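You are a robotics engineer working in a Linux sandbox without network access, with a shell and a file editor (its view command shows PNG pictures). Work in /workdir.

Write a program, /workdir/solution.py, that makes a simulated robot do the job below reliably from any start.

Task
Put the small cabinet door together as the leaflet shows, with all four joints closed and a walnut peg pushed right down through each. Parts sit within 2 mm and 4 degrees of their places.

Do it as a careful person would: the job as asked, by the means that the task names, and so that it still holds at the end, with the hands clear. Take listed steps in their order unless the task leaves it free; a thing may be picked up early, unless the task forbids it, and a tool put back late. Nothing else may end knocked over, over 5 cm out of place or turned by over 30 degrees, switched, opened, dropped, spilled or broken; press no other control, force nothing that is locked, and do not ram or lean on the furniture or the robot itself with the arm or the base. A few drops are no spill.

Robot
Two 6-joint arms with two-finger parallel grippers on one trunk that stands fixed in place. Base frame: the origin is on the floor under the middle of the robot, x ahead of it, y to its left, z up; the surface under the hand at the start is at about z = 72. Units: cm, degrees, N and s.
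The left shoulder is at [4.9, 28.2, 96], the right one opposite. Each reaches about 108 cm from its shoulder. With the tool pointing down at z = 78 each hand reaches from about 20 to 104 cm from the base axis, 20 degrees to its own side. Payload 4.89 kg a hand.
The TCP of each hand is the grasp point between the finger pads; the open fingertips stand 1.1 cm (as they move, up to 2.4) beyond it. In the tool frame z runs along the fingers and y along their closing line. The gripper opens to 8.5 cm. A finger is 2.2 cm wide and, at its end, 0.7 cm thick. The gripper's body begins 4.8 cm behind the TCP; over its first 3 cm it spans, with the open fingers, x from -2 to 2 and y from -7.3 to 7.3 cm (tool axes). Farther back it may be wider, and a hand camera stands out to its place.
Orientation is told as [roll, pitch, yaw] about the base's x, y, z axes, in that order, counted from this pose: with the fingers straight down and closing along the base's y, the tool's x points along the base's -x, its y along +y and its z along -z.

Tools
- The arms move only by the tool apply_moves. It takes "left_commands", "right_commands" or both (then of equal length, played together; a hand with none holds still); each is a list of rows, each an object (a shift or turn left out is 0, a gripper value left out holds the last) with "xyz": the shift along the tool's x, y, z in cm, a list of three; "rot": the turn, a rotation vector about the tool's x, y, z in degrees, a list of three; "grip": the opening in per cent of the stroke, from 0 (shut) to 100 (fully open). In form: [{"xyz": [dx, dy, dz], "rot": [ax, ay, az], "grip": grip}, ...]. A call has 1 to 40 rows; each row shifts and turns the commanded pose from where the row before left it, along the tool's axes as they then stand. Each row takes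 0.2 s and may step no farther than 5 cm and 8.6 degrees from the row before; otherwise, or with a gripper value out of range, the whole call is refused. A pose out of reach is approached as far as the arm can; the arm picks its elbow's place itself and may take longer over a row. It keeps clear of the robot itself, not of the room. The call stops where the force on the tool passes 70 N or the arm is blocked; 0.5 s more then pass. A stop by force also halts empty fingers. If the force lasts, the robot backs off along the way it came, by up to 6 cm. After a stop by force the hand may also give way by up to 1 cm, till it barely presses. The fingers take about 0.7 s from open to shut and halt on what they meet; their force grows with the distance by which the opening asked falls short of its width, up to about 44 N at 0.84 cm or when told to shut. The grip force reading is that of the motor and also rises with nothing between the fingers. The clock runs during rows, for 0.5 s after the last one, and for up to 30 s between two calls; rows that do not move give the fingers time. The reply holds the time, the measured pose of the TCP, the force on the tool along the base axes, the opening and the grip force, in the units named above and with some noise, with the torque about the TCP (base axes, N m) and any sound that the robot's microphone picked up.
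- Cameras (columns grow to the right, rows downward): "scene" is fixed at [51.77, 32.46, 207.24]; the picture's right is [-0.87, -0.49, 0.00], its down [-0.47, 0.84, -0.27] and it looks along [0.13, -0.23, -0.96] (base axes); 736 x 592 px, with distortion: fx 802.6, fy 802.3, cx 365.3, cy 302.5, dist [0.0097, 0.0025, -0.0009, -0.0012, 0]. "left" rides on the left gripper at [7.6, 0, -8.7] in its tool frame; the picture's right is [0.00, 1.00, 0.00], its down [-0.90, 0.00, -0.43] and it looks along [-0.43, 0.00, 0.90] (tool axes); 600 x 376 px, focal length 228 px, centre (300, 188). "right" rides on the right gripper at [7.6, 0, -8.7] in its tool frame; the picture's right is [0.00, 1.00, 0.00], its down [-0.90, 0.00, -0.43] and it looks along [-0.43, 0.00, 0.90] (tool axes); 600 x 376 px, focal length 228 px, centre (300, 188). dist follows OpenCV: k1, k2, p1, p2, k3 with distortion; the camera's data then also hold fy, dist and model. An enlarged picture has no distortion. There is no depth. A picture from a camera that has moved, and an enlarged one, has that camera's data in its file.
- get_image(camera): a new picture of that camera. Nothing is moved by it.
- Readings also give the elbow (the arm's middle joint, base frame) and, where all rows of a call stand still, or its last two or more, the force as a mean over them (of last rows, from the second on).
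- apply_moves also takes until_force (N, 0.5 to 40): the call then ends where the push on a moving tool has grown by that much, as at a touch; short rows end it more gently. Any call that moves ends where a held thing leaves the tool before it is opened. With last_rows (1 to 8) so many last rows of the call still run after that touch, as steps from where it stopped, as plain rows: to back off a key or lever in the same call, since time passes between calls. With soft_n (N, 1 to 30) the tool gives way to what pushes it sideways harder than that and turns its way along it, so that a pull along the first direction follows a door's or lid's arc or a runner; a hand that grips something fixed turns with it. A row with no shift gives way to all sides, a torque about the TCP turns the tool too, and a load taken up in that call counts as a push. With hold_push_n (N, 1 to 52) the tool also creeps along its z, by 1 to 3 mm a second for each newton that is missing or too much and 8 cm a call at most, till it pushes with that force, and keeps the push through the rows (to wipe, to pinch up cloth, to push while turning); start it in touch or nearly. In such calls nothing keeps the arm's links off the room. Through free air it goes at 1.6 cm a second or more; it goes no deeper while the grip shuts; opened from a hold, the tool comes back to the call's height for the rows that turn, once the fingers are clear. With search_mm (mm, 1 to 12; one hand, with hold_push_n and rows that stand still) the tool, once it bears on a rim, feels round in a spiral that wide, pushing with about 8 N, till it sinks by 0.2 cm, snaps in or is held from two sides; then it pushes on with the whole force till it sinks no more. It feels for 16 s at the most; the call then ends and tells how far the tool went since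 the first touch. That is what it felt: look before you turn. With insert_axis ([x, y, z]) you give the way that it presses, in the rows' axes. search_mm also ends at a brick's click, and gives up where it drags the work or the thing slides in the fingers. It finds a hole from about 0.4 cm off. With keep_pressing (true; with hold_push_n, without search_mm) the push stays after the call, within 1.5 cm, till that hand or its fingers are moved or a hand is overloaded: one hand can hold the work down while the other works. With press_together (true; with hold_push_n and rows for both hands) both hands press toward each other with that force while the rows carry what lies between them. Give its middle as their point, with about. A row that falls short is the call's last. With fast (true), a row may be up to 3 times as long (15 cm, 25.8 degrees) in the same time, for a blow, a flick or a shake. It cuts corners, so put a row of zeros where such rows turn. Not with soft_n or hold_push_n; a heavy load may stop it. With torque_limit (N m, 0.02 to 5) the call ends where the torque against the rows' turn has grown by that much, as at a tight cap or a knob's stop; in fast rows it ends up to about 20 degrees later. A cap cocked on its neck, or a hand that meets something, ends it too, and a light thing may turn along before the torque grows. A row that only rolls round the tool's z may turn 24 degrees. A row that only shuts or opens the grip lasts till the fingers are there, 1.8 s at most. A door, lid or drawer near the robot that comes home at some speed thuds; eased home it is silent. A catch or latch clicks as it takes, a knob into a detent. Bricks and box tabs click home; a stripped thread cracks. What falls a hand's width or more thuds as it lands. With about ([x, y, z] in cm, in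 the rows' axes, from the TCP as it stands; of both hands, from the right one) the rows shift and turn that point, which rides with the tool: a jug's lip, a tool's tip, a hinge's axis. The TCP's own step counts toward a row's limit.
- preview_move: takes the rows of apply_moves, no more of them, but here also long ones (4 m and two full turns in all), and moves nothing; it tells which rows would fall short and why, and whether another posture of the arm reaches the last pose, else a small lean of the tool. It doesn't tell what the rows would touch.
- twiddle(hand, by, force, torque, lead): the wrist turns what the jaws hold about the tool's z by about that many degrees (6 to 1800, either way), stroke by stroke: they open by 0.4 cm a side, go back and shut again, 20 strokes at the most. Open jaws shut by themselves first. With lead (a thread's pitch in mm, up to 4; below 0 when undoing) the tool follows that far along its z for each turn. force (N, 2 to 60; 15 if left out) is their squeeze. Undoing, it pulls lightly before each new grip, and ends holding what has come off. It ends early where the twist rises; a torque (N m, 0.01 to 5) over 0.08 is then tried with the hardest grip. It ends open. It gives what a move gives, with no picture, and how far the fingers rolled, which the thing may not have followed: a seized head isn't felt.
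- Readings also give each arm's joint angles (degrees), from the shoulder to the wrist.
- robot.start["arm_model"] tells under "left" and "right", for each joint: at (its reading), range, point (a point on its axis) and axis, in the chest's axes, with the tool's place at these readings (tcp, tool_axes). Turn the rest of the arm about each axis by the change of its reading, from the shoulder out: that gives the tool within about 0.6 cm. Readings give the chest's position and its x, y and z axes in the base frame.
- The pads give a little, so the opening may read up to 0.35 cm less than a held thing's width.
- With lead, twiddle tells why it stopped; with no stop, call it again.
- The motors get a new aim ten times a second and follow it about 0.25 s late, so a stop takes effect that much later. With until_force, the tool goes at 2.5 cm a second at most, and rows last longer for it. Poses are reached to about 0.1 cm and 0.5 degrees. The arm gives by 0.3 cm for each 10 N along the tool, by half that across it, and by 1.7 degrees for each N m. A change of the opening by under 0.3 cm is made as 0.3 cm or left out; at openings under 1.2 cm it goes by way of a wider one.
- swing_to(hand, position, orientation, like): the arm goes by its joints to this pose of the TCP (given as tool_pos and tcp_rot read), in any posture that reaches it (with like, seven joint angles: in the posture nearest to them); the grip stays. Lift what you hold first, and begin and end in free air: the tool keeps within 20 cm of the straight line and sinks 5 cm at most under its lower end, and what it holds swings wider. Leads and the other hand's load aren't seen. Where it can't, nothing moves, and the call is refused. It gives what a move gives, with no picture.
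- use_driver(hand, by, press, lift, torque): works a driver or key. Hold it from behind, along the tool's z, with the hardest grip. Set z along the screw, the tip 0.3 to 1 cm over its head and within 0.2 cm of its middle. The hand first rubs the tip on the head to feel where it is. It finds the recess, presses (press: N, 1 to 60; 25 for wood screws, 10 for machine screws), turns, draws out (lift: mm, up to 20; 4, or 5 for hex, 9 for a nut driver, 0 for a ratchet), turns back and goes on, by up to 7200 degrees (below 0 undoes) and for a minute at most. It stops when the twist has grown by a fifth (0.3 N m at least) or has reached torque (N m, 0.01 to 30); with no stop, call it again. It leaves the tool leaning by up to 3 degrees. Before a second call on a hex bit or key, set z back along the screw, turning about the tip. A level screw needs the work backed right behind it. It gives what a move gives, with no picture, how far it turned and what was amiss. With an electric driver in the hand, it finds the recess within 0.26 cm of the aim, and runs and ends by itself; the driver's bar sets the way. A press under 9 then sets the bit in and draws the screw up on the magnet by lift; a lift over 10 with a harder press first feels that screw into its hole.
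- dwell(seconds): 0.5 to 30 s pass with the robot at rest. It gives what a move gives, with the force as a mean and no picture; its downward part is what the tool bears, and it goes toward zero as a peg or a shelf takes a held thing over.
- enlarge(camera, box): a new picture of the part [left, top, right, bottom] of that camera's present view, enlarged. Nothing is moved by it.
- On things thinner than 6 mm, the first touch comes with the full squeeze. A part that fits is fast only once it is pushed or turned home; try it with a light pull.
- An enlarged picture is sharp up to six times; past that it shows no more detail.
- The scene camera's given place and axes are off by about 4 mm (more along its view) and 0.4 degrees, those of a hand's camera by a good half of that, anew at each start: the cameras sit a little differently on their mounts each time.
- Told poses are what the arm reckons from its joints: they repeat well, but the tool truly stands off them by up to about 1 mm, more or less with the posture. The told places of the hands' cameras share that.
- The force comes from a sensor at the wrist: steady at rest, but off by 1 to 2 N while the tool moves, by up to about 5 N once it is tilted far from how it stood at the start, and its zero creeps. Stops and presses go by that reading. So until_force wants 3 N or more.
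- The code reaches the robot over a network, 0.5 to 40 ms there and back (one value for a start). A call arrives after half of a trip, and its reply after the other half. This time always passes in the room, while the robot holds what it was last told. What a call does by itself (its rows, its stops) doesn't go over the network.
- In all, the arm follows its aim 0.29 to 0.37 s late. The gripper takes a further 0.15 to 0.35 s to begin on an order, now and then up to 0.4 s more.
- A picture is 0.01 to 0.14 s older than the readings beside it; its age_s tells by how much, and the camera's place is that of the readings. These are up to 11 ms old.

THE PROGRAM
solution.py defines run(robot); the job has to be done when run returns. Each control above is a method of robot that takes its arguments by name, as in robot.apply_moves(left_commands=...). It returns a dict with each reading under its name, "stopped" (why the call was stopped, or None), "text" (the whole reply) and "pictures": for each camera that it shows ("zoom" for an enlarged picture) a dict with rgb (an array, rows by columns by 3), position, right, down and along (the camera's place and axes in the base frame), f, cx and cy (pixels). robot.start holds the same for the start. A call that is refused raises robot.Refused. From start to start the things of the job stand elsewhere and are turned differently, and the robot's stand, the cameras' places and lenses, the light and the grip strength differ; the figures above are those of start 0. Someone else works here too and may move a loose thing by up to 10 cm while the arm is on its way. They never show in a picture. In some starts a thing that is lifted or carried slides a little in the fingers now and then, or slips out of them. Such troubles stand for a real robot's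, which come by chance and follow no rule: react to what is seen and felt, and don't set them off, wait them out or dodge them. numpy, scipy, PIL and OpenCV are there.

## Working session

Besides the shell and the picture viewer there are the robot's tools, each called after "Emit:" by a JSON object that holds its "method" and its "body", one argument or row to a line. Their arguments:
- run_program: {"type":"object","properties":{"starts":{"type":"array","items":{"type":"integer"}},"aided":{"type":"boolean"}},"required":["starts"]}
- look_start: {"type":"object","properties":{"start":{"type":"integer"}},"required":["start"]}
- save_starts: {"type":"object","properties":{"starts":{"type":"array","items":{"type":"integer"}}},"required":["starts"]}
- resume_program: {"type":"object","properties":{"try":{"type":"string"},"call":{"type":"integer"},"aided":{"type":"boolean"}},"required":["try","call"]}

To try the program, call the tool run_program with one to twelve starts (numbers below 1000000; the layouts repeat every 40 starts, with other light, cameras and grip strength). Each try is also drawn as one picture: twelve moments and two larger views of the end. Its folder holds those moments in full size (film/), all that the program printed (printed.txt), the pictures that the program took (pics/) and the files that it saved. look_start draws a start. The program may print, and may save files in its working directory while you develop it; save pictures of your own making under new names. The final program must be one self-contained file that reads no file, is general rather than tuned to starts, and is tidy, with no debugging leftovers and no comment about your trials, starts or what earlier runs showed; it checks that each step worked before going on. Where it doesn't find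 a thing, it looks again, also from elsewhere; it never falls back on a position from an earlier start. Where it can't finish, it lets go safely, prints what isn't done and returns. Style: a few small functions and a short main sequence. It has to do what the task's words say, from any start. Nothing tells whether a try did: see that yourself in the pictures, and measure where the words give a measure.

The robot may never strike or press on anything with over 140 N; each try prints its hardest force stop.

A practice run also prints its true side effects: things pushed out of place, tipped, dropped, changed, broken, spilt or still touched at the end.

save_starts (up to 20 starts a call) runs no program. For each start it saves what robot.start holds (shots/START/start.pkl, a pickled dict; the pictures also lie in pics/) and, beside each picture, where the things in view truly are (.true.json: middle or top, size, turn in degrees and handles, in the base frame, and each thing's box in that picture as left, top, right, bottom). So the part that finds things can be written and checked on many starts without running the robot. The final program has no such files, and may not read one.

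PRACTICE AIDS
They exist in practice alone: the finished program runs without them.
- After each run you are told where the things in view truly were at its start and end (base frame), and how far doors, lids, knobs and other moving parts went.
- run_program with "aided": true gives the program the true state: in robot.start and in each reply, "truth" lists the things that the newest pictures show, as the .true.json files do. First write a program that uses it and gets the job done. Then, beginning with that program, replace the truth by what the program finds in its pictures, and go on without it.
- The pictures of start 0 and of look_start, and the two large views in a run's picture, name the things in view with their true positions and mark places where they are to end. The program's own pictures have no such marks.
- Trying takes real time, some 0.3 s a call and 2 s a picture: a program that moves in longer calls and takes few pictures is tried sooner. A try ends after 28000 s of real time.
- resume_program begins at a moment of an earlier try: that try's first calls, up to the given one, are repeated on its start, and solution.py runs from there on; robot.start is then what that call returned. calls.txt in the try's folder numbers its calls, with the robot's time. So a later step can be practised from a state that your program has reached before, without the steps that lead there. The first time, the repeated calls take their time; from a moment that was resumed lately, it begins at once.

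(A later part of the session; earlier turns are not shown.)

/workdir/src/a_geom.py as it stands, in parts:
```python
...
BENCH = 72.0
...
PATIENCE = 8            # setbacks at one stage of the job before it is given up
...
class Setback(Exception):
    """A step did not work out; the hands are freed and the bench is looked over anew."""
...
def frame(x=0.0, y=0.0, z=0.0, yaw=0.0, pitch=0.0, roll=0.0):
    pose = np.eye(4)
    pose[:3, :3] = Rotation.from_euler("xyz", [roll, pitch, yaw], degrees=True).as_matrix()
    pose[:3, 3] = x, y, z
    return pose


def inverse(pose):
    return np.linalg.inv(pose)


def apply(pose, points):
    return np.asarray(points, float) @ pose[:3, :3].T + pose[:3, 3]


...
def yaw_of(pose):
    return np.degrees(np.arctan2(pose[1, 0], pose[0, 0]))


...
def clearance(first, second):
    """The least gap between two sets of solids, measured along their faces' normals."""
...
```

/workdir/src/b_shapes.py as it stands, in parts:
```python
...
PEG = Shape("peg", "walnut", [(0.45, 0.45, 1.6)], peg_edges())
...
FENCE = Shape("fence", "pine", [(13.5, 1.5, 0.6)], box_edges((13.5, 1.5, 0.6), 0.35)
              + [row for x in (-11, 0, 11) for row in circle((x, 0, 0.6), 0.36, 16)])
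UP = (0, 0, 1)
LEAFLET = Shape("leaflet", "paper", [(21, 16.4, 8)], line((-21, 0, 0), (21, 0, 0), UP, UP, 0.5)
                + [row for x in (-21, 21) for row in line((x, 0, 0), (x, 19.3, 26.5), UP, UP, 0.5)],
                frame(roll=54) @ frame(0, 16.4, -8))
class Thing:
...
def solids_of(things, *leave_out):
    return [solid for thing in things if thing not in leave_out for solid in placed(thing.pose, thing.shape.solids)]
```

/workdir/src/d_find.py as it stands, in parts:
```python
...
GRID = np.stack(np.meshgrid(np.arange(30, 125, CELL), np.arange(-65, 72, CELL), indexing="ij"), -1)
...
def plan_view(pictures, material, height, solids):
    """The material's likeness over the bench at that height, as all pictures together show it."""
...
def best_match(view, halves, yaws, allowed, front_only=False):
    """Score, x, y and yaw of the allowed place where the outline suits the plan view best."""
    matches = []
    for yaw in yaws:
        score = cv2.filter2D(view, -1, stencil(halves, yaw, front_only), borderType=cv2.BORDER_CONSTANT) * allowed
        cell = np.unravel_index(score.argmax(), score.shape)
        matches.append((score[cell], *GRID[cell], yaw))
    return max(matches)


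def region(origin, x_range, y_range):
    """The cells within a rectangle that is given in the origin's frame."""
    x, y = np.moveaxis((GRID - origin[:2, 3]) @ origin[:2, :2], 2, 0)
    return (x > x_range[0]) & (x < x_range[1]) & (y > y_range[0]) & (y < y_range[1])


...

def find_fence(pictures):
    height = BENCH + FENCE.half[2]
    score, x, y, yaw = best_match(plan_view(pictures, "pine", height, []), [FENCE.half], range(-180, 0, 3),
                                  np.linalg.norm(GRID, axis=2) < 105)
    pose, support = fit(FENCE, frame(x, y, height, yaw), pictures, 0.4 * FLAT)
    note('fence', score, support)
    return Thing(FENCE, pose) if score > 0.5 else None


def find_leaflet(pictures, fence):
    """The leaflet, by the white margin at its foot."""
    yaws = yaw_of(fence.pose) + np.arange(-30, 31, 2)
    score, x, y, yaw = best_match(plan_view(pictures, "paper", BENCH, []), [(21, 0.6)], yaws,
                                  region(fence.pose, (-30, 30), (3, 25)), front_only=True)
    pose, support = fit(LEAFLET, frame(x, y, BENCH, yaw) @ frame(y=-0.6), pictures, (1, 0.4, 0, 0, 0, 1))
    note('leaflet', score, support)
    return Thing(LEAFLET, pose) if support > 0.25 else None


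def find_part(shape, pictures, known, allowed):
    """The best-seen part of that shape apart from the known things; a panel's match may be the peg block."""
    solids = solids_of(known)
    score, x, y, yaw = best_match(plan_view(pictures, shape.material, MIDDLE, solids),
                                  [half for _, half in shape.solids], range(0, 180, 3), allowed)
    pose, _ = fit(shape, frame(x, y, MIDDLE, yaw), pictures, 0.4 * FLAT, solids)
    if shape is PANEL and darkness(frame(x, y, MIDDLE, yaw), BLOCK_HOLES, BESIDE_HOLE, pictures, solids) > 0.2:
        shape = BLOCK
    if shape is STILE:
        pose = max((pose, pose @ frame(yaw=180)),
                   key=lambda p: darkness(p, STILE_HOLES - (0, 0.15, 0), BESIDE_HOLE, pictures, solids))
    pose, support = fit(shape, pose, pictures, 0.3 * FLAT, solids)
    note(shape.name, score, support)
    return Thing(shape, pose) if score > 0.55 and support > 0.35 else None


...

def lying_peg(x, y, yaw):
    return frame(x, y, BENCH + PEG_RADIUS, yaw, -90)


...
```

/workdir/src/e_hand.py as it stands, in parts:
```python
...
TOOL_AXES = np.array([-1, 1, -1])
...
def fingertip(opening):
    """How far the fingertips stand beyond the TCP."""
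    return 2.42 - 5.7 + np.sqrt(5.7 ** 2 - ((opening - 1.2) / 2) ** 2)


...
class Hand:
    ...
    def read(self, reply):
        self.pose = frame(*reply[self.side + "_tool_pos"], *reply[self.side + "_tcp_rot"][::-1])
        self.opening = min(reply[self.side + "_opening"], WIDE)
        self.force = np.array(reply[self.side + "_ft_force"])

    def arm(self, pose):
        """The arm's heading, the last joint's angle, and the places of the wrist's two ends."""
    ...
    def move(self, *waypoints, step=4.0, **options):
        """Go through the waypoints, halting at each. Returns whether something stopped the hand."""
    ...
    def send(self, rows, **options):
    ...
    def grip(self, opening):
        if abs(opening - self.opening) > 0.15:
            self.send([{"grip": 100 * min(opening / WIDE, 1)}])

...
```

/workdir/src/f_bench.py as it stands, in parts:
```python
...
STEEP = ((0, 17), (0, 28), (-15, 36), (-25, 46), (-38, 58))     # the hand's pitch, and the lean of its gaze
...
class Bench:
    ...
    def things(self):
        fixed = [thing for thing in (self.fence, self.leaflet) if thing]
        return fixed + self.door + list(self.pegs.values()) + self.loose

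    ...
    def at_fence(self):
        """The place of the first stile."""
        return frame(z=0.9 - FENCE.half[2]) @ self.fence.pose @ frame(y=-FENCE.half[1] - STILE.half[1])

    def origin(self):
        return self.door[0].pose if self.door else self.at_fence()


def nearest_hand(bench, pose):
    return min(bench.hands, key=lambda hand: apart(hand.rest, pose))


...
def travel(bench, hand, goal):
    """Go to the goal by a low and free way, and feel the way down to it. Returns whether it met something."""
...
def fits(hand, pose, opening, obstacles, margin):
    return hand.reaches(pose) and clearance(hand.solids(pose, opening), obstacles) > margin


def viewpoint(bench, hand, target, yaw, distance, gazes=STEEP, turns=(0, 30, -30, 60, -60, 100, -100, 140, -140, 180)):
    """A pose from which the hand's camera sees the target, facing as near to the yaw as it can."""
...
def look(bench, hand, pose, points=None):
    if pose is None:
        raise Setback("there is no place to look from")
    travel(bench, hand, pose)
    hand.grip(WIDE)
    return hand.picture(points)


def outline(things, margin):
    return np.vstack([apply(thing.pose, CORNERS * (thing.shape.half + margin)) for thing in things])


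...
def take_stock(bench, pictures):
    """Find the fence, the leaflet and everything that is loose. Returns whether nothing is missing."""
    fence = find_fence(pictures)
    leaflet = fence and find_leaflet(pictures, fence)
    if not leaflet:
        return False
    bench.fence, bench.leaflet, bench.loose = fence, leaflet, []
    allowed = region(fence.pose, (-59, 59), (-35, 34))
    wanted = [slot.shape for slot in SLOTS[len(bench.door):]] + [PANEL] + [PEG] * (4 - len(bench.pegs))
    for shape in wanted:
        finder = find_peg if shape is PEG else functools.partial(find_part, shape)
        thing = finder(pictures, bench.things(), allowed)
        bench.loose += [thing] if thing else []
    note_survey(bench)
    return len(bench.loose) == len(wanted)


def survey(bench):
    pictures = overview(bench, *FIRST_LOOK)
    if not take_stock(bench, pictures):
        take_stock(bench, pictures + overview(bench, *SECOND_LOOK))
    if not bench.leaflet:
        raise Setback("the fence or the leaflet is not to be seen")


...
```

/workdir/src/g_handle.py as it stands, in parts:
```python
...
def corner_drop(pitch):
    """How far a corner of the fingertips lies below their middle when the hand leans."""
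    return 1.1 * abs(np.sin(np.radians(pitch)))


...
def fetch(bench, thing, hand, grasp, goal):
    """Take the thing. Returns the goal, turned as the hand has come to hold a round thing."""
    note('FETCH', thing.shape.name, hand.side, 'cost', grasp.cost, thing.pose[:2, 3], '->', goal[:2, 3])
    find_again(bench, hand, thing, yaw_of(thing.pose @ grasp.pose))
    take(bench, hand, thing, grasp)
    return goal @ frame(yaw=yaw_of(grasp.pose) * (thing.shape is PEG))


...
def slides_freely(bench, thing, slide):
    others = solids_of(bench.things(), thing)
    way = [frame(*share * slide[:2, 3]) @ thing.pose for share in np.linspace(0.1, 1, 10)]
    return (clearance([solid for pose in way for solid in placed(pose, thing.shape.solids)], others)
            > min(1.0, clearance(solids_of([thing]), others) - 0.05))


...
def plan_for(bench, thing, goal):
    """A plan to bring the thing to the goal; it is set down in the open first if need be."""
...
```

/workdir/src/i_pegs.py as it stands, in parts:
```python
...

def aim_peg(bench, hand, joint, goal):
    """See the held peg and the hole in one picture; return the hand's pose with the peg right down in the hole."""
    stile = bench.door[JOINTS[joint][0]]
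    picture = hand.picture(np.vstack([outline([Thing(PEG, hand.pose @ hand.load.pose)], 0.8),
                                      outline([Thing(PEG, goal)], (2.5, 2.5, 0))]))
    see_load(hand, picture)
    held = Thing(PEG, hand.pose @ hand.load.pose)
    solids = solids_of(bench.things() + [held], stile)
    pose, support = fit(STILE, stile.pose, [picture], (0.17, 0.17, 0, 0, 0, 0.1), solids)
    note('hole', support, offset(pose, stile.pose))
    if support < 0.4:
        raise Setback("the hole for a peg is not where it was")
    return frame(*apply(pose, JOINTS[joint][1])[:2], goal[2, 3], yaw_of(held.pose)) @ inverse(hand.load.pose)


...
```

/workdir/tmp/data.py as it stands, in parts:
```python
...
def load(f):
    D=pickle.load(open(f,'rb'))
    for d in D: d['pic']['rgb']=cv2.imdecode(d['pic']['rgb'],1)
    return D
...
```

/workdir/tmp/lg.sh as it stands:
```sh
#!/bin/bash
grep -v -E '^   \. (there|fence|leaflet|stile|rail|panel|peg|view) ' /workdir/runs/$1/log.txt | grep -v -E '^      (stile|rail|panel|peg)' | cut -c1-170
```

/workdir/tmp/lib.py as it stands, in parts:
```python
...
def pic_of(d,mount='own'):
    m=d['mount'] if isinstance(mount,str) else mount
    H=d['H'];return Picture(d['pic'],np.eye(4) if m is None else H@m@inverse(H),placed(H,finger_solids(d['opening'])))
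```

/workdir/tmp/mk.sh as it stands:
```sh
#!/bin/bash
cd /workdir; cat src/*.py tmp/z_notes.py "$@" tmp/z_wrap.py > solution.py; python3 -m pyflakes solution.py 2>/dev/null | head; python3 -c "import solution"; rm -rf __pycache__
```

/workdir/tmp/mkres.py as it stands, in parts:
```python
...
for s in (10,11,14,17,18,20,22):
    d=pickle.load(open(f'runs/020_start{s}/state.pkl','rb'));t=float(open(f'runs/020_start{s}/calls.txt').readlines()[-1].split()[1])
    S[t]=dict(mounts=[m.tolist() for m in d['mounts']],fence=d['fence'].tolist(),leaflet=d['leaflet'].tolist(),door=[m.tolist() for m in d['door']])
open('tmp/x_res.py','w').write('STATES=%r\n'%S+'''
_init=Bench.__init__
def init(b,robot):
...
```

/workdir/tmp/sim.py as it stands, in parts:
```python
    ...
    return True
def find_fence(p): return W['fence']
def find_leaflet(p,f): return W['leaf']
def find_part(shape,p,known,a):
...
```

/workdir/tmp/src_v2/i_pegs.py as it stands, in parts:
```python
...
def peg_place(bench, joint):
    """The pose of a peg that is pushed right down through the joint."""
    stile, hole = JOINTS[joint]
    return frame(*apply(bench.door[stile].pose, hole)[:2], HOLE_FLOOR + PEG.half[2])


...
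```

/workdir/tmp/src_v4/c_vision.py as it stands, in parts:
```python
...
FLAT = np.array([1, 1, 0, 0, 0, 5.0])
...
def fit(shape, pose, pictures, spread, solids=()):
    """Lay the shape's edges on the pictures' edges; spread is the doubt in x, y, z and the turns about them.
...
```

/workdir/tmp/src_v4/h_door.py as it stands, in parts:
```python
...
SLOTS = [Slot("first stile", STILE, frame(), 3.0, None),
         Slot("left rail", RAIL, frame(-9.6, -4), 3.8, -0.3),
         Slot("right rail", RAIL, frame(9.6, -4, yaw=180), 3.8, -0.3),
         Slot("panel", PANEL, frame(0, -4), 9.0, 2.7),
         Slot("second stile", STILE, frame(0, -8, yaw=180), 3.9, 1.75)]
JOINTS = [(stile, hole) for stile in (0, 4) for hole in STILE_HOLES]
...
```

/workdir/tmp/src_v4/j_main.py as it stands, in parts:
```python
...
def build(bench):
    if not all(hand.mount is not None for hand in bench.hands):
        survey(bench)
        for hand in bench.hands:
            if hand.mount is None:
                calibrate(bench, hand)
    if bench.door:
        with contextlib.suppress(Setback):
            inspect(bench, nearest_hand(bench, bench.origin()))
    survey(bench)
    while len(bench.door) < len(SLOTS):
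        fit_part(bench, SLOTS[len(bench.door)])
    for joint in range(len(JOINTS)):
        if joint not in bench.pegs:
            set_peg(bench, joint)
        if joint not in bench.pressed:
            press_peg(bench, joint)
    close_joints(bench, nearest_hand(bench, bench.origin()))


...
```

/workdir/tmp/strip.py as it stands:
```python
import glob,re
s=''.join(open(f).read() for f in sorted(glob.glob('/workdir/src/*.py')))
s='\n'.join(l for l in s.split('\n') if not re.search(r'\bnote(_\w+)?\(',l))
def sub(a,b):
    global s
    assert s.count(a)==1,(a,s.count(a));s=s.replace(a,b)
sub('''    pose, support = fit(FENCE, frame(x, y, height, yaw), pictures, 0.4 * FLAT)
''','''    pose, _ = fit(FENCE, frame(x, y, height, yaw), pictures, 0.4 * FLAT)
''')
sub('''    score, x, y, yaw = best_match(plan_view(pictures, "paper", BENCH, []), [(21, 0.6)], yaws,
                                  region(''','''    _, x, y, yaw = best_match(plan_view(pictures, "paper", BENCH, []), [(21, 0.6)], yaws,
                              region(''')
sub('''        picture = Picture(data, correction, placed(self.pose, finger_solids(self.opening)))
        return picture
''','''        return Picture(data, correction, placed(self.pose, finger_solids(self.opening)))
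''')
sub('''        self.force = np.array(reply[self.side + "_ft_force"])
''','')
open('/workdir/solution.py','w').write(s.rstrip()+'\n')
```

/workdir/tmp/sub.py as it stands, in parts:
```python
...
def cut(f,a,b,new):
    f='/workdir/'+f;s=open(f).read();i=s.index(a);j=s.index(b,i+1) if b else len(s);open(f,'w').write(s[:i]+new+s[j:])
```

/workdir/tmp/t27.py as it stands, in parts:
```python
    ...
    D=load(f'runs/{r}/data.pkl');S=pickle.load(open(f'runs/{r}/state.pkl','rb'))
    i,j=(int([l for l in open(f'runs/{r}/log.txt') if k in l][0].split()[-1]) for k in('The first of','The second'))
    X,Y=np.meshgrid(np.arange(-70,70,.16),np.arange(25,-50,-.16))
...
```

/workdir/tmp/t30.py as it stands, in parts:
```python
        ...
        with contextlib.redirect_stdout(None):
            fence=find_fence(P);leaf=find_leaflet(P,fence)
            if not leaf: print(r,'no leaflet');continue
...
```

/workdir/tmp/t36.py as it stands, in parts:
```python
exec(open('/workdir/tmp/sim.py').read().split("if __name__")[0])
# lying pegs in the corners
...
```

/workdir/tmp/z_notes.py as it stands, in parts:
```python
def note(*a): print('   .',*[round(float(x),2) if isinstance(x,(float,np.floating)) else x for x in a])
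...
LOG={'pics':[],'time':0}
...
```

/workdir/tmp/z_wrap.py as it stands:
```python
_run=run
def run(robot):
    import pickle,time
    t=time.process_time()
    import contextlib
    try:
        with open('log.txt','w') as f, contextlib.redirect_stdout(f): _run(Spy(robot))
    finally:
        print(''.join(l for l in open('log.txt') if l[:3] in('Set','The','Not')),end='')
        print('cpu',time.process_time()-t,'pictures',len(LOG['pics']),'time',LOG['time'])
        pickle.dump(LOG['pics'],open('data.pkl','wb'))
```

View /workdir/tmp/a.png

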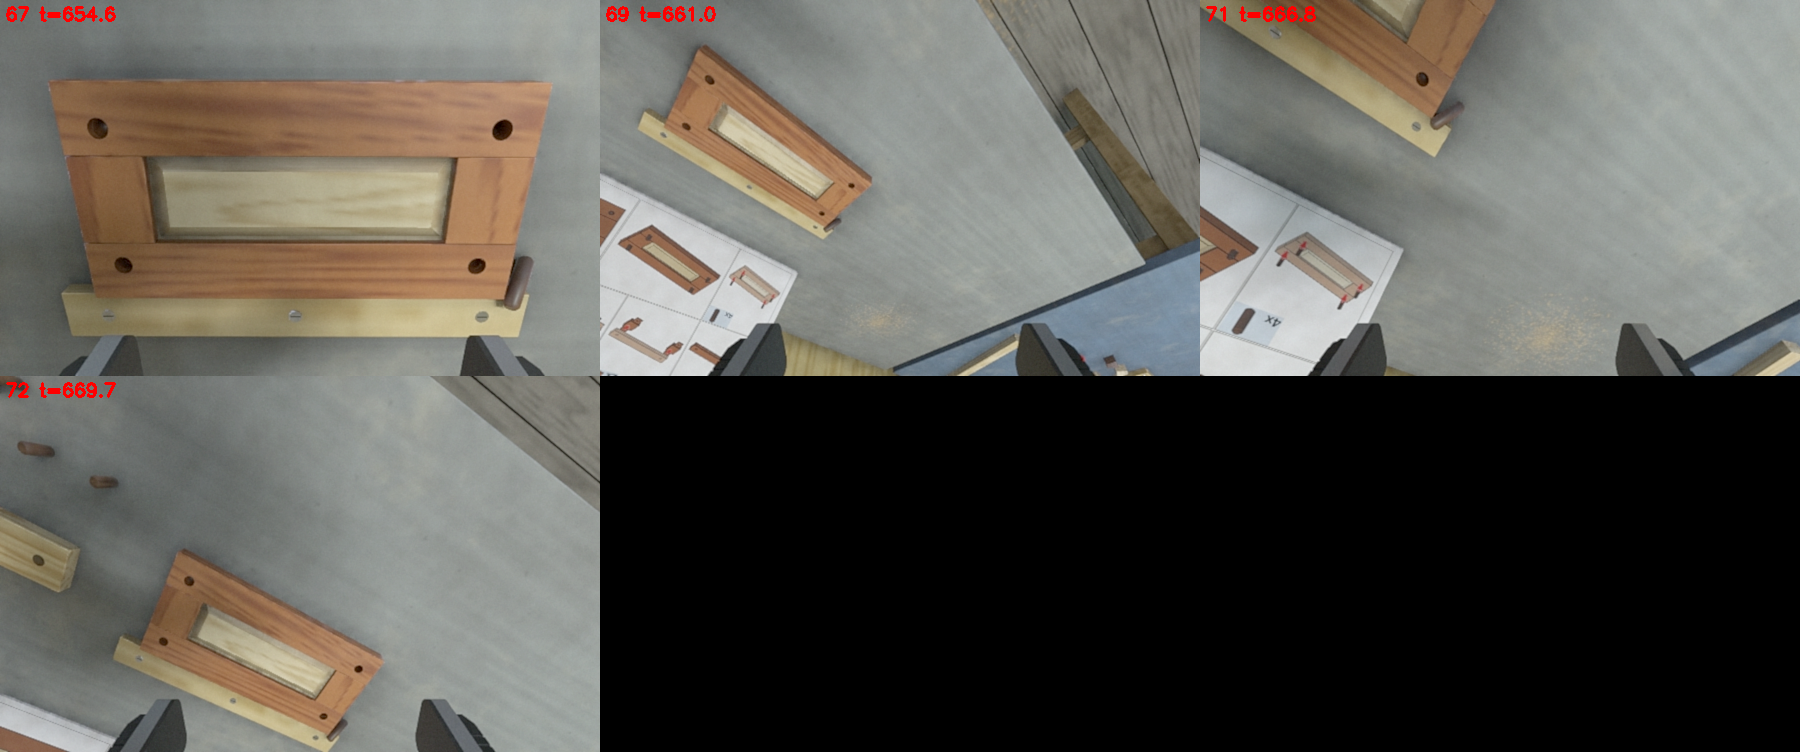

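```bash
cd /workdir; cp -r src tmp/src_v5; cat > tmp/e.py <<'E'
from sub import *
sub('src/d_find.py','borderType=cv2.BORDER_CONSTANT) * allowed','borderType=cv2.BORDER_REPLICATE) * allowed')
cut('src/d_find.py','def find_fence(','def find_leaflet','')
sub('src/d_find.py','def find_part(','''def find_fixtures(pictures):
    """The fence and the leaflet, or None. The fence is the strip of pine that has the leaflet behind it."""
    height = BENCH + FENCE.half[2]
    view, allowed = plan_view(pictures, "pine", height, []), np.linalg.norm(GRID, axis=2) < 105
    for _ in range(4):
        score, x, y, yaw = best_match(view, [FENCE.half], range(-180, 0, 3), allowed)
        fence = Thing(FENCE, fit(FENCE, frame(x, y, height, yaw), pictures, 0.4 * FLAT)[0])
        note('fence', score, x, y, yaw)
        leaflet = score > 0.45 and find_leaflet(pictures, fence)
        if leaflet:
            return fence, leaflet
        allowed &= ~region(fence.pose, (-25, 25), (-2, 2))
    return None


def find_part(''')
cut('src/f_bench.py','    fence = find_fence(pictures)','    wanted =','''    fixtures = find_fixtures(pictures)
    if not fixtures:
        return False
    (bench.fence, bench.leaflet), bench.loose = fixtures, []
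    allowed = region(bench.fence.pose, (-59, 59), (-35, 34))
''')
cut('tmp/strip.py',"sub('''    pose, support = fit(FENCE","sub('''    score, x","")
sub('tmp/sim.py','''def find_fence(p): return W['fence']
def find_leaflet(p,f): return W['leaf']''','''def find_fixtures(p): return W['fence'],W['leaf']''')
sub('tmp/t30.py','fence=find_fence(P);leaf=find_leaflet(P,fence)','fence,leaf=find_fixtures(P) or (None,None)')
E
cd tmp; python3 e.py; cd ..; cat > tmp/t38.py <<'E'
from lib import *
for r in sys.argv[1:]:
    D=load(f'{r}/data.pkl')
    P=[pic_of(d) for d in D[:4]]
    print(r);f=find_fixtures(P)
E
OMP_NUM_THREADS=1 python3 tmp/t38.py runs/028_* 2>&1 | tr '\n' ' ' | sed 's/runs/\nruns/g'; echo; cat tmp/x_res.py | tail -8 | cut -c1-100; ls tmp/*.py | tr '\n' ' '
```

```text
runs/028_start28    . fence 0.79 87.0 -5.0 -90    . leaflet 0.55 0.79 
runs/028_start29    . fence 0.78 87.0 0.0 -90    . leaflet 0.55 0.85 
runs/028_start40    . fence 0.89 86.5 -1.25 -135    . leaflet 0.54 0.82 
runs/028_start41    . fence 0.74 86.75 5.25 -90    . leaflet 0.53 0.66 
runs/028_start42    . fence 0.75 82.0 -0.25 -90    . leaflet 0.6 0.62 
runs/028_start45    . fence 0.85 82.0 0.0 -90    . leaflet 0.53 0.78 
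runs/028_start46    . fence 0.61 92.5 -0.25 -90    . leaflet 0.46 0.59 
runs/028_start47    . fence 0.79 86.75 5.25 -90    . leaflet 0.5 0.83 
runs/028_start48    . fence 0.8 82.5 20.25 -90    . leaflet 0.45 0.55 
runs/028_start49    . fence 0.72 92.0 -5.0 -90    . leaflet 0.55 0.81 
runs/028_start53    . fence 0.89 82.25 0.0 -90    . leaflet 0.54 0.64 
runs/028_start55    . fence 0.74 86.75 5.0 -90    . leaflet 0.55 0.65 

_init=Bench.__init__
def init(b,robot):
    _init(b,robot);d=STATES[min(STATES,key=lambda t:abs(t-robot.start['time']))]
    for h,m in zip(b.hands,d['mounts']): h.mount=np.array(m)
    b.fence,b.leaflet=Thing(FENCE,np.array(d['fence'])),Thing(LEAFLET,np.array(d['leaflet']))
    b.door=[Thing(s.shape,np.array(p)) for s,p in zip(SLOTS,d['door'])]
Bench.__init__=init
tmp/base.py tmp/base2.py tmp/collect.py tmp/data.py tmp/e.py tmp/fences.py tmp/lay.py tmp/lib.py tmp/lint.py tmp/list.py tmp/meas.py tmp/mkres.py tmp/mont.py tmp/mos.py tmp/sim.py tmp/simv.py tmp/stats.py tmp/strip.py tmp/sub.py tmp/t1.py tmp/t2.py tmp/t20.py tmp/t21.py tmp/t22.py tmp/t23.py tmp/t24.py tmp/t25.py tmp/t26.py tmp/t27.py tmp/t28.py tmp/t29.py tmp/t3.py tmp/t30.py tmp/t31.py tmp/t32.py tmp/t33.py tmp/t34.py tmp/t35.py tmp/t36.py tmp/t37.py tmp/t38.py tmp/t4.py tmp/t5.py tmp/t6.py tmp/t7.py tmp/t8.py tmp/v.py tmp/v2.py tmp/x12.py tmp/x_cal.py tmp/x_drop.py tmp/x_lie.py tmp/x_press.py tmp/x_res.py tmp/z_notes.py tmp/z_wrap.py 
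```

```bash
cd /workdir; sed -i 's/leaflet = score > 0.45 and/leaflet = score > 0.4 and/' src/d_find.py; cat > tmp/e.py <<'E'
from sub import *
sub('src/d_find.py','''def lying_peg(x, y, yaw):''','''def slope(pose):
    """How steeply a peg rises from the level."""
    return np.degrees(np.arcsin(min(abs(pose[2, 2]), 1)))


def lying_peg(x, y, yaw):''')
sub('src/i_pegs.py','def aim_peg(','''def examine(bench, peg):
    """Look from several sides at a peg that touches something, and find how it rests."""
    hand, centre, solids = nearest_hand(bench, peg.pose), peg.pose[:3, 3], solids_of(bench.things(), peg)
    poses = [viewpoint(bench, hand, centre, hand.arm(peg.pose)[0] + turn, 18, STEEP[1:]) for turn in (-70, 0, 70)]
    pictures = [look(bench, hand, pose, outline([peg], 2)) for pose in poses]
    guesses = [peg.pose] + [frame(*centre[:2], BENCH + 1.3, yaw, pitch) for yaw in range(0, 360, 45) for pitch in (25, 55)]
    pose, support = max((fit(PEG, guess, pictures, (0.3, 0.3, 0.3, 10, 10, 0), solids) for guess in guesses),
                        key=lambda result: result[1])
    note('examined', support, pose[:3, 3], slope(pose), pictures[0].n)
    if support < 0.5:
        return
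    yaw = np.degrees(np.arctan2(pose[1, 2], pose[0, 2])) + 180 * (pose[2, 2] < 0)
    peg.pose = frame(*pose[:3, 3], yaw, 0 if slope(pose) > 82 else 90 if slope(pose) < 12 else 90 - slope(pose))
    if slope(pose) < 12:
        peg.pose = frame(*pose[:3, 3], yaw, -90)


def topple(bench, peg):
    """Sweep the shut fingertips through the head of a peg that leans on something. Returns whether there was room."""
    hand, obstacles, head = nearest_hand(bench, peg.pose), bench.obstacles(peg), apply(peg.pose, (0, 0, 1.4))
    heading, downhill = hand.arm(peg.pose)[0], yaw_of(peg.pose) + 180
    turns = [turn for turn in (0, 25, -25, 50, -50, 90, -90)
             if slides_freely(bench, peg, frame(*apply(frame(yaw=downhill + turn), (2, 0, 0))))]
    for depth, turn, pitch, side, yaw in itertools.product((0.8, 0.5, 0.2, 0), turns, (0, -14, -26), (0, 0.4, -0.4, 0.8, -0.8), (90, -90, 0)):
        lean = frame(yaw=heading, pitch=pitch) @ frame(yaw=downhill + turn + yaw - heading) @ frame(z=fingertip(0))
        way = [frame(*apply(frame(*head, downhill + turn), (x, side, corner_drop(pitch) - depth))) @ lean for x in (-2.4, -1, 0.5, 2.2)]
        if all(fits(hand, pose, 0, obstacles, 0.12) for pose in way) and fits(hand, way[0], 0, solids_of([peg]), 0.1):
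            note('TOPPLE', depth, turn, pitch, side, yaw)
            hand.grip(0)
            travel(bench, hand, way[0])
            hand.move(way[-1], step=0.3, until_force=10)
            hand.move(frame(z=3) @ hand.pose)
            return True
    return False


def lay_fallen_pegs_flat(bench):
    for peg in [thing for thing in bench.loose if thing.shape is PEG]:
        if clearance(solids_of([peg]), solids_of(bench.things(), peg)) < 0.6:
            examine(bench, peg)
            if 1 < slope(peg.pose) < 89 and topple(bench, peg):
                raise Setback("a peg leant on something and has been laid flat")


def aim_peg(''')
sub('src/j_main.py','''    survey(bench)
    while len''','''    survey(bench)
    lay_fallen_pegs_flat(bench)
    while len''')
E
cd tmp; python3 e.py; cd ..; cat > tmp/mkres2.py <<'E'
import pickle,numpy as np,re,glob,sys
S={}
for r in sorted(glob.glob('runs/028_*')):
    L=open(r+'/log.txt').read()
    if 'PEG 0' not in L: continue
    pre=L[:L.index('. PEG 0')];t=float(re.search(r'PEG 0 (\S+)',L)[1])
    num=lambda s:[float(v) for v in re.findall(r'-?\d+\.?\d*',s)]
    sv=num([l for l in pre.split('\n') if l.startswith('SURVEY')][-1]);do=num([l for l in pre.split('\n') if 'DOOR' in l][-1])[:3]
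    M={p['side']:p['mount'] for p in pickle.load(open(r+'/data.pkl','rb'))}
    call=[int(l.split()[0]) for l in open(r+'/calls.txt') if float(l.split()[1])<=t+.05][-1]
    S[t]=dict(mounts=[M['left'].tolist(),M['right'].tolist()],sv=sv,do=do);print(r,call,t,sv)
open('tmp/x_res2.py','w').write('STATES=%r\n'%S+'''
_init=Bench.__init__
def init(b,robot):
    _init(b,robot);d=STATES[min(STATES,key=lambda t:abs(t-robot.start['time']))]
    for h,m in zip(b.hands,d['mounts']): h.mount=np.array(m)
    v=d['sv'];b.fence=Thing(FENCE,frame(v[0],v[1],72.6,v[2]));b.leaflet=Thing(LEAFLET,frame(z=-.6)@b.fence.pose@frame(v[3],v[4],0,v[5]))
    o=b.at_fence()@frame(*d['do'][:2],0,d['do'][2]);b.door=[Thing(s.shape,o@s.pose) for s in SLOTS]
Bench.__init__=init
''')
E
python3 tmp/mkres2.py
cat > tmp/x_drop2.py <<'E'
import os
RNG=np.random.default_rng(int.from_bytes(os.urandom(4),'big'));DROPS=[0];NDROPS=int(os.environ.get('X',12));PATIENCE=1000
STUCK=[];TRIES=[0]
_choose=choose
def choose(bench,shape,place):
    keep=bench.loose;bench.loose=[t for t in keep if not(t.shape is PEG and any(np.hypot(*(t.pose[:2,3]-s))<3 for s in STUCK))]
    try:
        if LAST and any(t.shape is PEG for t in bench.loose): place=frame(*LAST[0])
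        return _choose(bench,shape,place)
    finally: bench.loose=keep
LAST=[]
def truth_now(bench):
    T=[o for o in LOG.get('truth') or [] if 'walnut' in o['name']]
    return [(np.round(apply(inverse(bench.origin()),o['centre'])+(0,0,.9),1).tolist(),o['tilt']) for o in T if LAST and np.hypot(*(np.array(o['centre'][:2])-LAST[0]))<12]
_inspect=inspect
def inspect(bench,hand,part=None):
    _inspect(bench,hand,part);print('TRUTH',truth_now(bench))
class Done(BaseException):pass
def set_peg(bench,joint):
    if DROPS[0]>=NDROPS+1: raise Done
    TRIES[0]+=1
    if TRIES[0]>4:
        print('GIVEN UP');p=choose(bench,PEG,bench.origin());STUCK.append(p.pose[:2,3]);TRIES[0]=0;LAST.clear()
        if len(STUCK)>=4: raise Done
    joint=int(RNG.integers(4)) if RNG.random()<.4 else int(RNG.integers(2))
    peg=choose(bench,PEG,peg_place(bench,joint))
    hand,grasp,goal=plan_for(bench,peg,peg_place(bench,joint))
    goal=fetch(bench,peg,hand,grasp,goal)
    print('RECOVERED after',TRIES[0]);TRIES[0]=0;DROPS[0]+=1
    if DROPS[0]>NDROPS: raise Done
    sx=np.sign(JOINTS[joint][1][0])*(1 if joint<2 else -1)
    d=bench.origin()[:2,:2]@(sx*RNG.uniform(0,3.2),RNG.uniform(-1.5,2.8)*(1 if joint<2 else -1))
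    at=frame(*d)@goal@frame(0,0,3.2)@inverse(hand.load.pose)
    a=RNG.uniform(0,7);v=frame(2*np.cos(a),2*np.sin(a))
    travel(bench,hand,inverse(v)@at);hand.load=None
    step=TOOL_AXES*(hand.pose[:3,:3].T@v[:3,3])*RNG.choice([0,.3,.5])
    if not step.any(): hand.move(at)
    hand.send([{'xyz':step.tolist(),'grip':22}]*4)
    LAST[:]=[(frame(*d)@goal)[:2,3]];print('DROP',DROPS[0],joint,apply(inverse(bench.origin()),(frame(*d)@goal)[:3,3])[:2],np.linalg.norm(step))
    raise Setback('dropped')
_run2=run
def run(robot):
    try:_run2(robot)
    except Done: pass
E
tmp/mk.sh tmp/x_res2.py tmp/x_drop2.py
```

```text
runs/028_start28 256 584.2 [86.95, -5.05, -89.54, 7.44, 8.46, 3.53]
runs/028_start29 347 802.1 [86.92, 0.06, -90.08, 7.41, 7.09, -4.77]
runs/028_start40 286 626.0 [86.07, -1.19, -134.8, 5.18, 13.4, -0.3]
runs/028_start41 274 616.0 [86.84, 5.06, -90.22, -1.01, 14.11, -3.78]
runs/028_start42 378 847.7 [81.83, -0.08, -90.09, 13.22, 13.68, 5.84]
runs/028_start45 288 633.5 [81.8, -0.1, -89.8, -8.15, 15.5, -0.2]
runs/028_start47 302 685.8 [86.76, 5.11, -89.9, -11.15, 14.45, -6.14]
runs/028_start48 286 638.2 [81.86, 20.14, -90.12, 11.48, 10.57, 1.83]
runs/028_start49 279 637.6 [91.73, -5.03, -89.96, -1.74, 9.63, -4.37]
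runs/028_start53 427 947.3 [81.67, -0.1, -90.06, 15.25, 14.22, 6.73]
runs/028_start55 286 668.2 [86.76, 4.75, -89.94, 5.45, 8.67, -6.87]
```

```bash
cd /workdir; echo "STATES={626.0:STATES[626.0]}" > tmp/x_key.py; tmp/mk.sh tmp/x_res2.py tmp/x_key.py; awk '$2>640 && $2<660' runs/028_start40/calls.txt
```

```text
294 640.7 s apply_moves
295 647.4 s apply_moves
296 648.6 s apply_moves
297 649.9 s apply_moves
298 653.0 s apply_moves
299 654.6 s apply_moves
300 654.6 s enlarge
301 658.5 s apply_moves
302 658.5 s enlarge
```

Emit:
{"method": "resume_program", "body": {
  "try": "028_start40",
  "call": 297,
  "aided": true
}}

```text
start 40: the program ran to its end; ended at 1252 s after 274 calls; force stops 0; side effects: none; picture: runs/029_start40/film.png
truly, at the start (base frame, cm): door stile middle [84.4, 4.4, 72.9], turned -139.0 degrees; door rail middle [101.9, 8.4, 72.9], turned -65.0 degrees; door rail middle [71.9, 4.6, 72.9], turned 121.0 degrees; raised panel middle [88.6, 26.4, 72.9], turned -46.0 degrees; door stile middle [47.0, -1.2, 72.9], turned 28.0 degrees; walnut peg middle [69.9, -7.6, 73.6], turned -68.0 degrees; walnut peg middle [68.1, -2.0, 73.6], turned -141.0 degrees; walnut peg middle [58.8, -7.8, 73.6], turned 1.0 degrees; walnut peg middle [62.3, -3.7, 73.6], turned -121.0 degrees; peg block middle [62.2, -17.0, 72.9], turned -135.0 degrees
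truly, at the end (base frame, cm): door stile middle [84.0, 1.1, 72.9], turned -135.0 degrees; door rail middle [88.0, 10.8, 72.9], turned -135.0 degrees; door rail middle [74.4, -2.8, 72.9], turned 45.0 degrees; raised panel middle [81.2, 4.1, 72.9], turned 45.0 degrees; door stile middle [78.4, 6.8, 72.9], turned 45.0 degrees; walnut peg middle [90.5, 8.2, 73.9], turned 104.0 degrees; walnut peg middle [85.4, 13.3, 73.9], turned -110.0 degrees; walnut peg middle [71.8, -0.2, 73.9], turned 1.0 degrees; walnut peg middle [77.0, -5.4, 73.9], turned -122.0 degrees; peg block middle [62.2, -17.0, 72.9], turned -135.0 degrees
Setback: a peg leant on something and has been laid flat
Setback: the peg is not where it was
Setback: the peg slipped out of the fingers
The door is together and pegged.
cpu 57.975400045 pictures 69 time 1251.6
```

```bash
cd /workdir; tmp/lg.sh 029_start40 | grep -v "track \(stile\|rail\|panel\)\|settled\|held\|took" | head -40; grep "^      peg " runs/029_start40/log.txt | sed -n 5,14p;  tmp/mk.sh tmp/x_res2.py tmp/x_drop2.py
```

```text
   DOOR [-0.32 -0.07 -0.16] [ 0.03  0.02 -0.02] [-0.01  0.01 -0.05] [-0.01  0.04 -0.13] [ 0.03 -0.02  0.14]
SURVEY fence [86.11 -1.23] -134.9 leaflet [ 5.14 13.37 -0.22]
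   . examined 0.84 [93.46  9.4  73.22] 35.93 11
   . TOPPLE 0.5 0 -14 -0.4 0
Setback: a peg leant on something and has been laid flat
   DOOR [-0.31 -0.1  -0.02] [0.02 0.02 0.03] [-0.02 -0.04 -0.13] [-0.02  0.06 -0.06] [ 0.02 -0.05 -0.05]
SURVEY fence [86.12 -1.22] -134.89 leaflet [ 5.15 13.37 -0.23]
   . examined 0.83 [93.18 10.45 72.51] 0.54 25
   . PEG 0 804.9
   . DRAG peg left [0.64 0.77] [93.18 10.45] [-0.94  3.89]
   . track peg 0.96 [ 0.  0. -0.]
   . rubbed [ 0.   0.1 -1.1] [-0.07  0.01 -0.53]
   . track peg 0.26 [ 0.   -0.35  0.  ]
   . track peg 0.22 [ 0.   -0.23  0.  ]
Setback: the peg is not where it was
   DOOR [-0.31 -0.11 -0.03] [ 0.02  0.03 -0.02] [-0.01 -0.02 -0.14] [-0.    0.05 -0.13] [ 0.03 -0.04  0.01]
SURVEY fence [86.11 -1.21] -134.88 leaflet [ 5.16 13.34 -0.22]
   . PEG 0 868.1
   . FETCH peg left cost 1.6 [93.   12.23] -> [90.16 24.39]
   . track peg 0.86 [-0.   -0.02  0.  ]
   . way peg 78 2 0.0 0.0 12.52
   . FETCH peg left cost 0.0 [90.14 24.42] -> [90.15 28.63]
   . track peg 0.92 [ 0.    0.02 -0.  ]
   . way peg 78 4 0.0 0.0 19.56
   . FETCH peg left cost 2.0 [90.23 28.57] -> [90.49  8.42]
   . track peg 0.88 [0.02 0.09 0.  ]
   . way peg 78 3 4.0 6.0 23.57
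Setback: the peg slipped out of the fingers
   DOOR [-0.28 -0.11 -0.12] [ 0.02  0.02 -0.01] [-0.02  0.03 -0.07] [-0.02  0.04 -0.09] [ 0.02 -0.07  0.04]
SURVEY fence [86.11 -1.21] -134.85 leaflet [ 5.15 13.37 -0.3 ]
   . PEG 0 1006.8
   . FETCH peg left cost 0.0 [93.34 21.98] -> [90.14 24.4 ]
   . track peg 0.77 [ 0.    0.05 -0.  ]
   . way peg 78 4 0.0 0.0 18.72
   . FETCH peg left cost 2.0 [90.13 24.34] -> [90.47  8.39]
   . track peg 0.83 [0.04 0.02 0.  ]
   . way peg 78 3 4.0 6.0 19.9
   . hole 0.83 [-0.01  0.07 -0.  ]
   . sunk [ 0.04 -0.05 -0.02] [0.3 0.7 2.9]
   . pressed -0.05 [-0.8  0.2 14.4]
      peg [93.65  9.22 72.47] 117 [ 0.15 -0.08 -0.73 -0.  ]
      peg block [ 62.16 -16.98  72.9 ] 45 [-0.04  0.02  0.   -0.02]
      peg [93.15 10.47 72.47] 117 [-0.05  0.07 -0.03 -0.  ]
      peg [58.72 -7.77 73.6 ] 0 [-0.08  0.03  0.   -0.  ]
      peg [62.26 -3.69 73.6 ] 0 [-0.04  0.01  0.   -0.  ]
      peg [54.09 -7.36 73.6 ] 0 [-0.11  0.04  0.   -0.  ]
      peg block [ 62.15 -16.97  72.9 ] 45 [-0.05  0.03  0.   -0.04]
      peg [93.   12.23 72.47] 117 [-0.1   0.13 -0.03 -0.  ]
      peg [62.25 -3.69 73.6 ] 0 [-0.05  0.01  0.   -0.  ]
      peg [58.71 -7.77 73.6 ] 0 [-0.09  0.03  0.   -0.  ]
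```

Emit:
{"method": "resume_program", "body": {
  "try": "028_start55",
  "call": 286,
  "aided": true
}}

```text
start 55: the program ran to its end; ended at 2161 s after 714 calls; force stops 0; side effects: pd peg2 is still touched; picture: runs/030_start55/film.png
truly, at the start (base frame, cm): door stile middle [61.3, 10.6, 72.9], turned 87.0 degrees; door rail middle [76.8, 19.4, 72.9], turned -38.0 degrees; door rail middle [91.9, 27.7, 72.9], turned 42.0 degrees; raised panel middle [73.7, -0.4, 72.9], turned 86.0 degrees; door stile middle [64.7, -18.5, 72.9], turned -79.0 degrees; walnut peg middle [81.4, -6.4, 73.6], turned 132.0 degrees; walnut peg middle [70.9, -16.0, 73.6], turned 125.0 degrees; walnut peg middle [86.0, -21.0, 73.6], turned 142.0 degrees; walnut peg middle [88.7, -31.1, 73.6], turned -161.0 degrees; peg block middle [81.0, -23.0, 72.9], turned -90.0 degrees
truly, at the end (base frame, cm): door stile middle [83.6, 4.8, 72.9], turned -90.0 degrees; door rail middle [79.6, 14.4, 72.9], turned -90.0 degrees; door rail middle [79.6, -4.8, 72.9], turned 90.0 degrees; raised panel middle [79.6, 4.7, 72.9], turned 90.0 degrees; door stile middle [75.6, 4.8, 72.9], turned 90.0 degrees; walnut peg middle [74.6, -22.4, 73.6], turned 102.0 degrees; walnut peg middle [87.6, 16.0, 74.8], turned -100.0 degrees; walnut peg middle [86.0, -21.0, 73.6], turned 142.0 degrees; walnut peg middle [88.7, -31.1, 73.6], turned -161.0 degrees; cabinet door leaflet middle [104.7, -1.8, 85.3], turned -97.0 degrees; peg block middle [81.0, -23.0, 72.9], turned -90.0 degrees
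Setback: dropped
Setback: dropped
Setback: dropped
Setback: dropped
Setback: dropped
Setback: dropped
Setback: dropped
Setback: a peg leant on something and has been laid flat
Setback: dropped
Setback: dropped
Setback: dropped
Setback: dropped
Setback: dropped
cpu 176.750143283 pictures 216 time 2160.8
```

Emit:
{"method": "resume_program", "body": {
  "try": "028_start40",
  "call": 286,
  "aided": true
}}

```text
start 40: the program ran to its end; ended at 3093 s after 1153 calls; force stops 0; side effects: pd peg2 is still touched; picture: runs/031_start40/film.png
truly, at the start (base frame, cm): door stile middle [84.4, 4.4, 72.9], turned -139.0 degrees; door rail middle [101.9, 8.4, 72.9], turned -65.0 degrees; door rail middle [71.9, 4.6, 72.9], turned 121.0 degrees; raised panel middle [88.6, 26.4, 72.9], turned -46.0 degrees; door stile middle [47.0, -1.2, 72.9], turned 28.0 degrees; walnut peg middle [69.9, -7.6, 73.6], turned -68.0 degrees; walnut peg middle [68.1, -2.0, 73.6], turned -141.0 degrees; walnut peg middle [58.8, -7.8, 73.6], turned 1.0 degrees; walnut peg middle [62.3, -3.7, 73.6], turned -121.0 degrees; peg block middle [62.2, -17.0, 72.9], turned -135.0 degrees
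truly, at the end (base frame, cm): door stile middle [84.1, 1.2, 72.9], turned -135.0 degrees; door rail middle [88.0, 10.8, 72.9], turned -135.0 degrees; door rail middle [74.4, -2.8, 72.9], turned 45.0 degrees; raised panel middle [81.2, 4.1, 72.9], turned 45.0 degrees; door stile middle [78.4, 6.8, 72.9], turned 45.0 degrees; walnut peg middle [102.9, 0.7, 72.5], turned 143.0 degrees; walnut peg middle [90.3, 24.4, 73.6], turned 164.0 degrees; walnut peg middle [94.2, 10.1, 73.6], turned -76.0 degrees; walnut peg middle [92.5, 10.5, 72.5], turned 17.0 degrees; peg block middle [62.2, -17.0, 72.9], turned -135.0 degrees
Setback: dropped
Setback: the peg slipped out of the fingers
Setback: dropped
Setback: dropped
Setback: the peg cannot be moved
Setback: the peg cannot be moved
Setback: the peg cannot be moved
Setback: the peg cannot be moved
Setback: the peg slipped out of the fingers
Setback: dropped
Setback: dropped
Setback: a peg leant on something and has been laid flat
Setback: dropped
Setback: dropped
Setback: dropped
Setback: dropped
Setback: the peg cannot be moved
Setback: the peg cannot be moved
Setback: the peg cannot be moved
Setback: the peg cannot be moved
Setback: dropped
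Setback: dropped
Setback: a peg leant on something and has been laid flat
cpu 278.337085819 pictures 406 time 3093.1
```

```bash
cd /workdir; cat > tmp/dl.sh <<'E'
#!/bin/bash
grep -E "^(DROP|TRUTH|RECOV|GIVEN|Setback)|examined|TOPPLE|DRAG|rubbed" /workdir/runs/$1/log.txt | grep -v "Setback: dropped" | uniq | cut -c1-150
E
chmod +x tmp/dl.sh; tmp/dl.sh 030_start55 | tr '\n' '|' | sed 's/DROP/\nDROP/g'; echo; tmp/dl.sh 031_start40 | tr '\n' '|' | sed 's/DROP/\nDROP/g'
```

```text
TRUTH []|RECOVERED after 1|
DROP 1 0 [-11.87  -1.63] 0.5999999999999999|TRUTH [([-14.3, -0.8, 0.5], 90)]|RECOVERED after 1|
DROP 2 0 [-9.9   1.17] 0.0|TRUTH [([-17.1, 0.1, 0.5], 90)]|RECOVERED after 1|
DROP 3 0 [-12.03  -1.84] 0.5999999999999999|TRUTH [([-9.8, -4.6, 2.3], 90)]|   . examined 0.73 [78.82 14.05 74.31] 0.76 53|RECOVERED after 1|
DROP 4 0 [-11.89  -1.19] 1.0|TRUTH [([-18.7, 0.5, 0.5], 90)]|RECOVERED after 1|
DROP 5 0 [-12.19   2.39] 0.0|TRUTH [([-12.3, 2.5, 2.8], 180)]|   . examined 0.8 [85.97 16.56 74.82] 89.99 84|RECOVERED after 1|
DROP 6 0 [-9.85  1.51] 1.0|TRUTH [([-12.0, 3.8, 1.7], 90)]|   . examined 0.8 [87.28 16.22 73.74] 0.25 99|RECOVERED after 1|
DROP 7 1 [12.42  0.21] 0.9999999999999999|TRUTH [([12.6, 0.9, 1.0], 64)]|   . examined 0.62 [84.41 -8.07 73.12] 28.26 116|   . TOPPLE 0.2 -25 0 0.8 0|Setback: a peg leant on something and has been laid flat|TRUTH [([13.0, -0.1, 0.5], 90)]|   . examined 0.8 [83.45 -8.44 72.52] 2.25 130|RECOVERED after 1|
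DROP 8 1 [12.18  1.  ] 0.6|TRUTH [([13.7, -1.4, 0.5], 90)]|RECOVERED after 1|
DROP 9 1 [11.28  2.31] 0.6|TRUTH [([12.4, 2.9, 2.8], 180)]|   . examined 0.73 [86.41 -7.85 74.81] 89.67 165|RECOVERED after 1|
DROP 10 0 [-11.53   1.69] 0.0|TRUTH [([-12.9, 3.6, 1.7], 90)]|   . examined 0.74 [87.09 17.21 73.69] 1.12 180|RECOVERED after 1|
DROP 11 1 [11.06  2.21] 1.0000000000000004|TRUTH [([11.9, 0.2, 1.6], 0)]|   . examined 0.66 [83.74 -7.28 73.67] 87.81 197|RECOVERED after 1|
DROP 12 0 [-10.72   2.4 ] 0.6|TRUTH [([-11.5, 4.2, 2.8], 0)]|   . examined 0.77 [87.59 15.82 74.82] 89.92 212|RECOVERED after 1|
TRUTH []|RECOVERED after 1|
DROP 1 1 [10.63 -1.13] 0.0|TRUTH [([9.4, 1.2, 2.3], 90)]|   . examined 0.78 [78.1  -6.33 74.21] 0.24 23|Setback: the peg slipped out of the fingers|TRUTH []|RECOVERED after 2|
DROP 2 2 [12.37 -9.75] 0.6000000000000001|TRUTH [([18.2, -14.6, 0.5], 90), ([24.3, -11.4, 1.6], 0), ([14.1, -9.0, 0.5], 90)]|RECOVERED after 1|
DROP 3 0 [-12.26   0.76] 0.6|TRUTH [([-12.5, -0.4, 0.5], 90)]|   . examined 0.84 [92.47 10.59 72.52] 0.56 66|Setback: the peg cannot be moved|TRUTH [([-12.5, -0.5, 0.5], 90)]|   . examined 0.9 [92.47 10.58 72.48] 0.42 80|Setback: the peg cannot be moved|TRUTH [([-12.5, -0.5, 0.5], 90)]|   . examined 0.87 [92.47 10.58 72.51] 0.66 94|Setback: the peg cannot be moved|TRUTH [([-12.5, -0.4, 0.5], 90)]|   . examined 0.87 [92.5  10.57 72.47] 0.77 108|Setback: the peg cannot be moved|TRUTH [([-12.5, -0.4, 0.5], 90)]|   . examined 0.8 [92.48 10.6  72.5 ] 0.71 122|GIVEN UP|RECOVERED after 0|Setback: the peg slipped out of the fingers|TRUTH []|   . examined 0.8 [92.5  10.61 72.5 ] 0.01 139|RECOVERED after 1|
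DROP 5 1 [10.21  0.25] 0.0|TRUTH [([10.9, 4.0, 1.7], 90)]|   . examined 0.83 [92.48 10.59 72.51] 0.85 154|   . examined 0.82 [79.05 -9.35 73.67] 0.21 157|RECOVERED after 1|
DROP 6 2 [12.81 -6.92] 0.9999999999999999|TRUTH [([12.8, -7.1, 1.3], 133)]|   . examined 0.82 [92.49 10.59 72.49] 0.43 176|   . examined 0.87 [69.9  -2.79 73.33] 43.33 179|   . TOPPLE 0.8 90 0 -0.8 0|Setback: a peg leant on something and has been laid flat|TRUTH [([14.3, -5.3, 0.5], 90)]|   . examined 0.86 [92.48 10.58 72.49] 0.59 193|RECOVERED after 1|
DROP 7 1 [10.29 -1.05] 1.0|TRUTH [([9.8, 1.2, 2.3], 91)]|   . examined 0.87 [92.47 10.58 72.49] 0.28 210|   . examined 0.89 [77.83 -6.54 74.24] 0.5 213|RECOVERED after 1|
DROP 8 0 [-12.37   1.43] 1.0|TRUTH [([-13.4, 1.1, 1.6], 0), ([-12.5, -0.4, 0.5], 90)]|   . examined 0.8 [92.47 10.6  72.51] 0.68 230|   . examined 0.78 [94.16 10.14 73.65] 89.62 233|RECOVERED after 1|
DROP 9 0 [-10.74  -0.35] 0.0|TRUTH [([-8.9, 8.8, 0.5], 90), ([-13.3, 1.1, 1.6], 0), ([-12.5, -0.4, 0.5], 90)]|   . examined 0.69 [94.15 10.11 73.6 ] 88.8 248|   . examined 0.83 [92.47 10.61 72.53] 1.13 251|RECOVERED after 1|
DROP 10 0 [-9.9   1.62] 1.0|TRUTH [([-13.4, 1.0, 1.6], 0), ([-12.5, -0.4, 0.5], 90)]|   . examined 0.85 [92.47 10.61 72.5 ] 0.91 268|   . examined 0.79 [94.16 10.15 73.62] 89.43 271|Setback: the peg cannot be moved|TRUTH [([-13.5, 1.1, 1.6], 0), ([-12.5, -0.4, 0.5], 90)]|   . examined 0.68 [94.17 10.14 73.65] 89.62 285|   . examined 0.84 [92.46 10.59 72.48] 1.05 288|Setback: the peg cannot be moved|TRUTH [([-13.4, 1.0, 1.6], 0), ([-12.5, -0.5, 0.5], 90)]|   . examined 0.77 [92.45 10.6  72.5 ] 0.8 302|   . examined 0.81 [94.17 10.14 73.61] 89.44 305|Setback: the peg cannot be moved|TRUTH [([-13.4, 1.0, 1.6], 0), ([-12.5, -0.4, 0.5], 90)]|   . examined 0.86 [92.48 10.59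 72.47] 1.0 319|   . examined 0.72 [94.18 10.13 73.61] 89.14 322|Setback: the peg cannot be moved|TRUTH [([-13.4, 1.0, 1.6], 0), ([-12.5, -0.5, 0.5], 90)]|   . examined 0.77 [94.16 10.13 73.61] 89.45 336|   . examined 0.85 [92.46 10.59 72.5 ] 0.96 339|GIVEN UP|RECOVERED after 0|
DROP 11 2 [11.93 -9.59] 1.0|TRUTH [([12.6, -11.7, 0.5], 90)]|   . examined 0.82 [92.46 10.58 72.49] 1.09 354|   . examined 0.76 [94.18 10.12 73.61] 89.49 357|RECOVERED after 1|
DROP 12 0 [-9.85 -1.  ] 0.0|TRUTH [([-8.9, 2.6, 2.1], 107), ([-13.4, 1.0, 1.6], 0), ([-12.5, -0.4, 0.5], 90)]|   . examined 0.83 [92.45 10.59 72.51] 1.11 374|   . examined 0.79 [94.17 10.14 73.6 ] 89.61 377|   . examined 0.78 [92.06  5.9  74.05] 17.06 380|   . TOPPLE 0.5 0 -14 0 90|Setback: a peg leant on something and has been laid flat|TRUTH [([-9.0, 3.7, 1.7], 90), ([-13.4, 1.0, 1.6], 0), ([-12.5, -0.4, 0.5], 90)]|   . examined 0.85 [92.47 10.6  72.49] 0.9 394|   . examined 0.65 [92.94  5.24 73.71] 0.01 397|   . examined 0.7 [94.16 10.12 73.62] 89.15 400|RECOVERED after 1|
```

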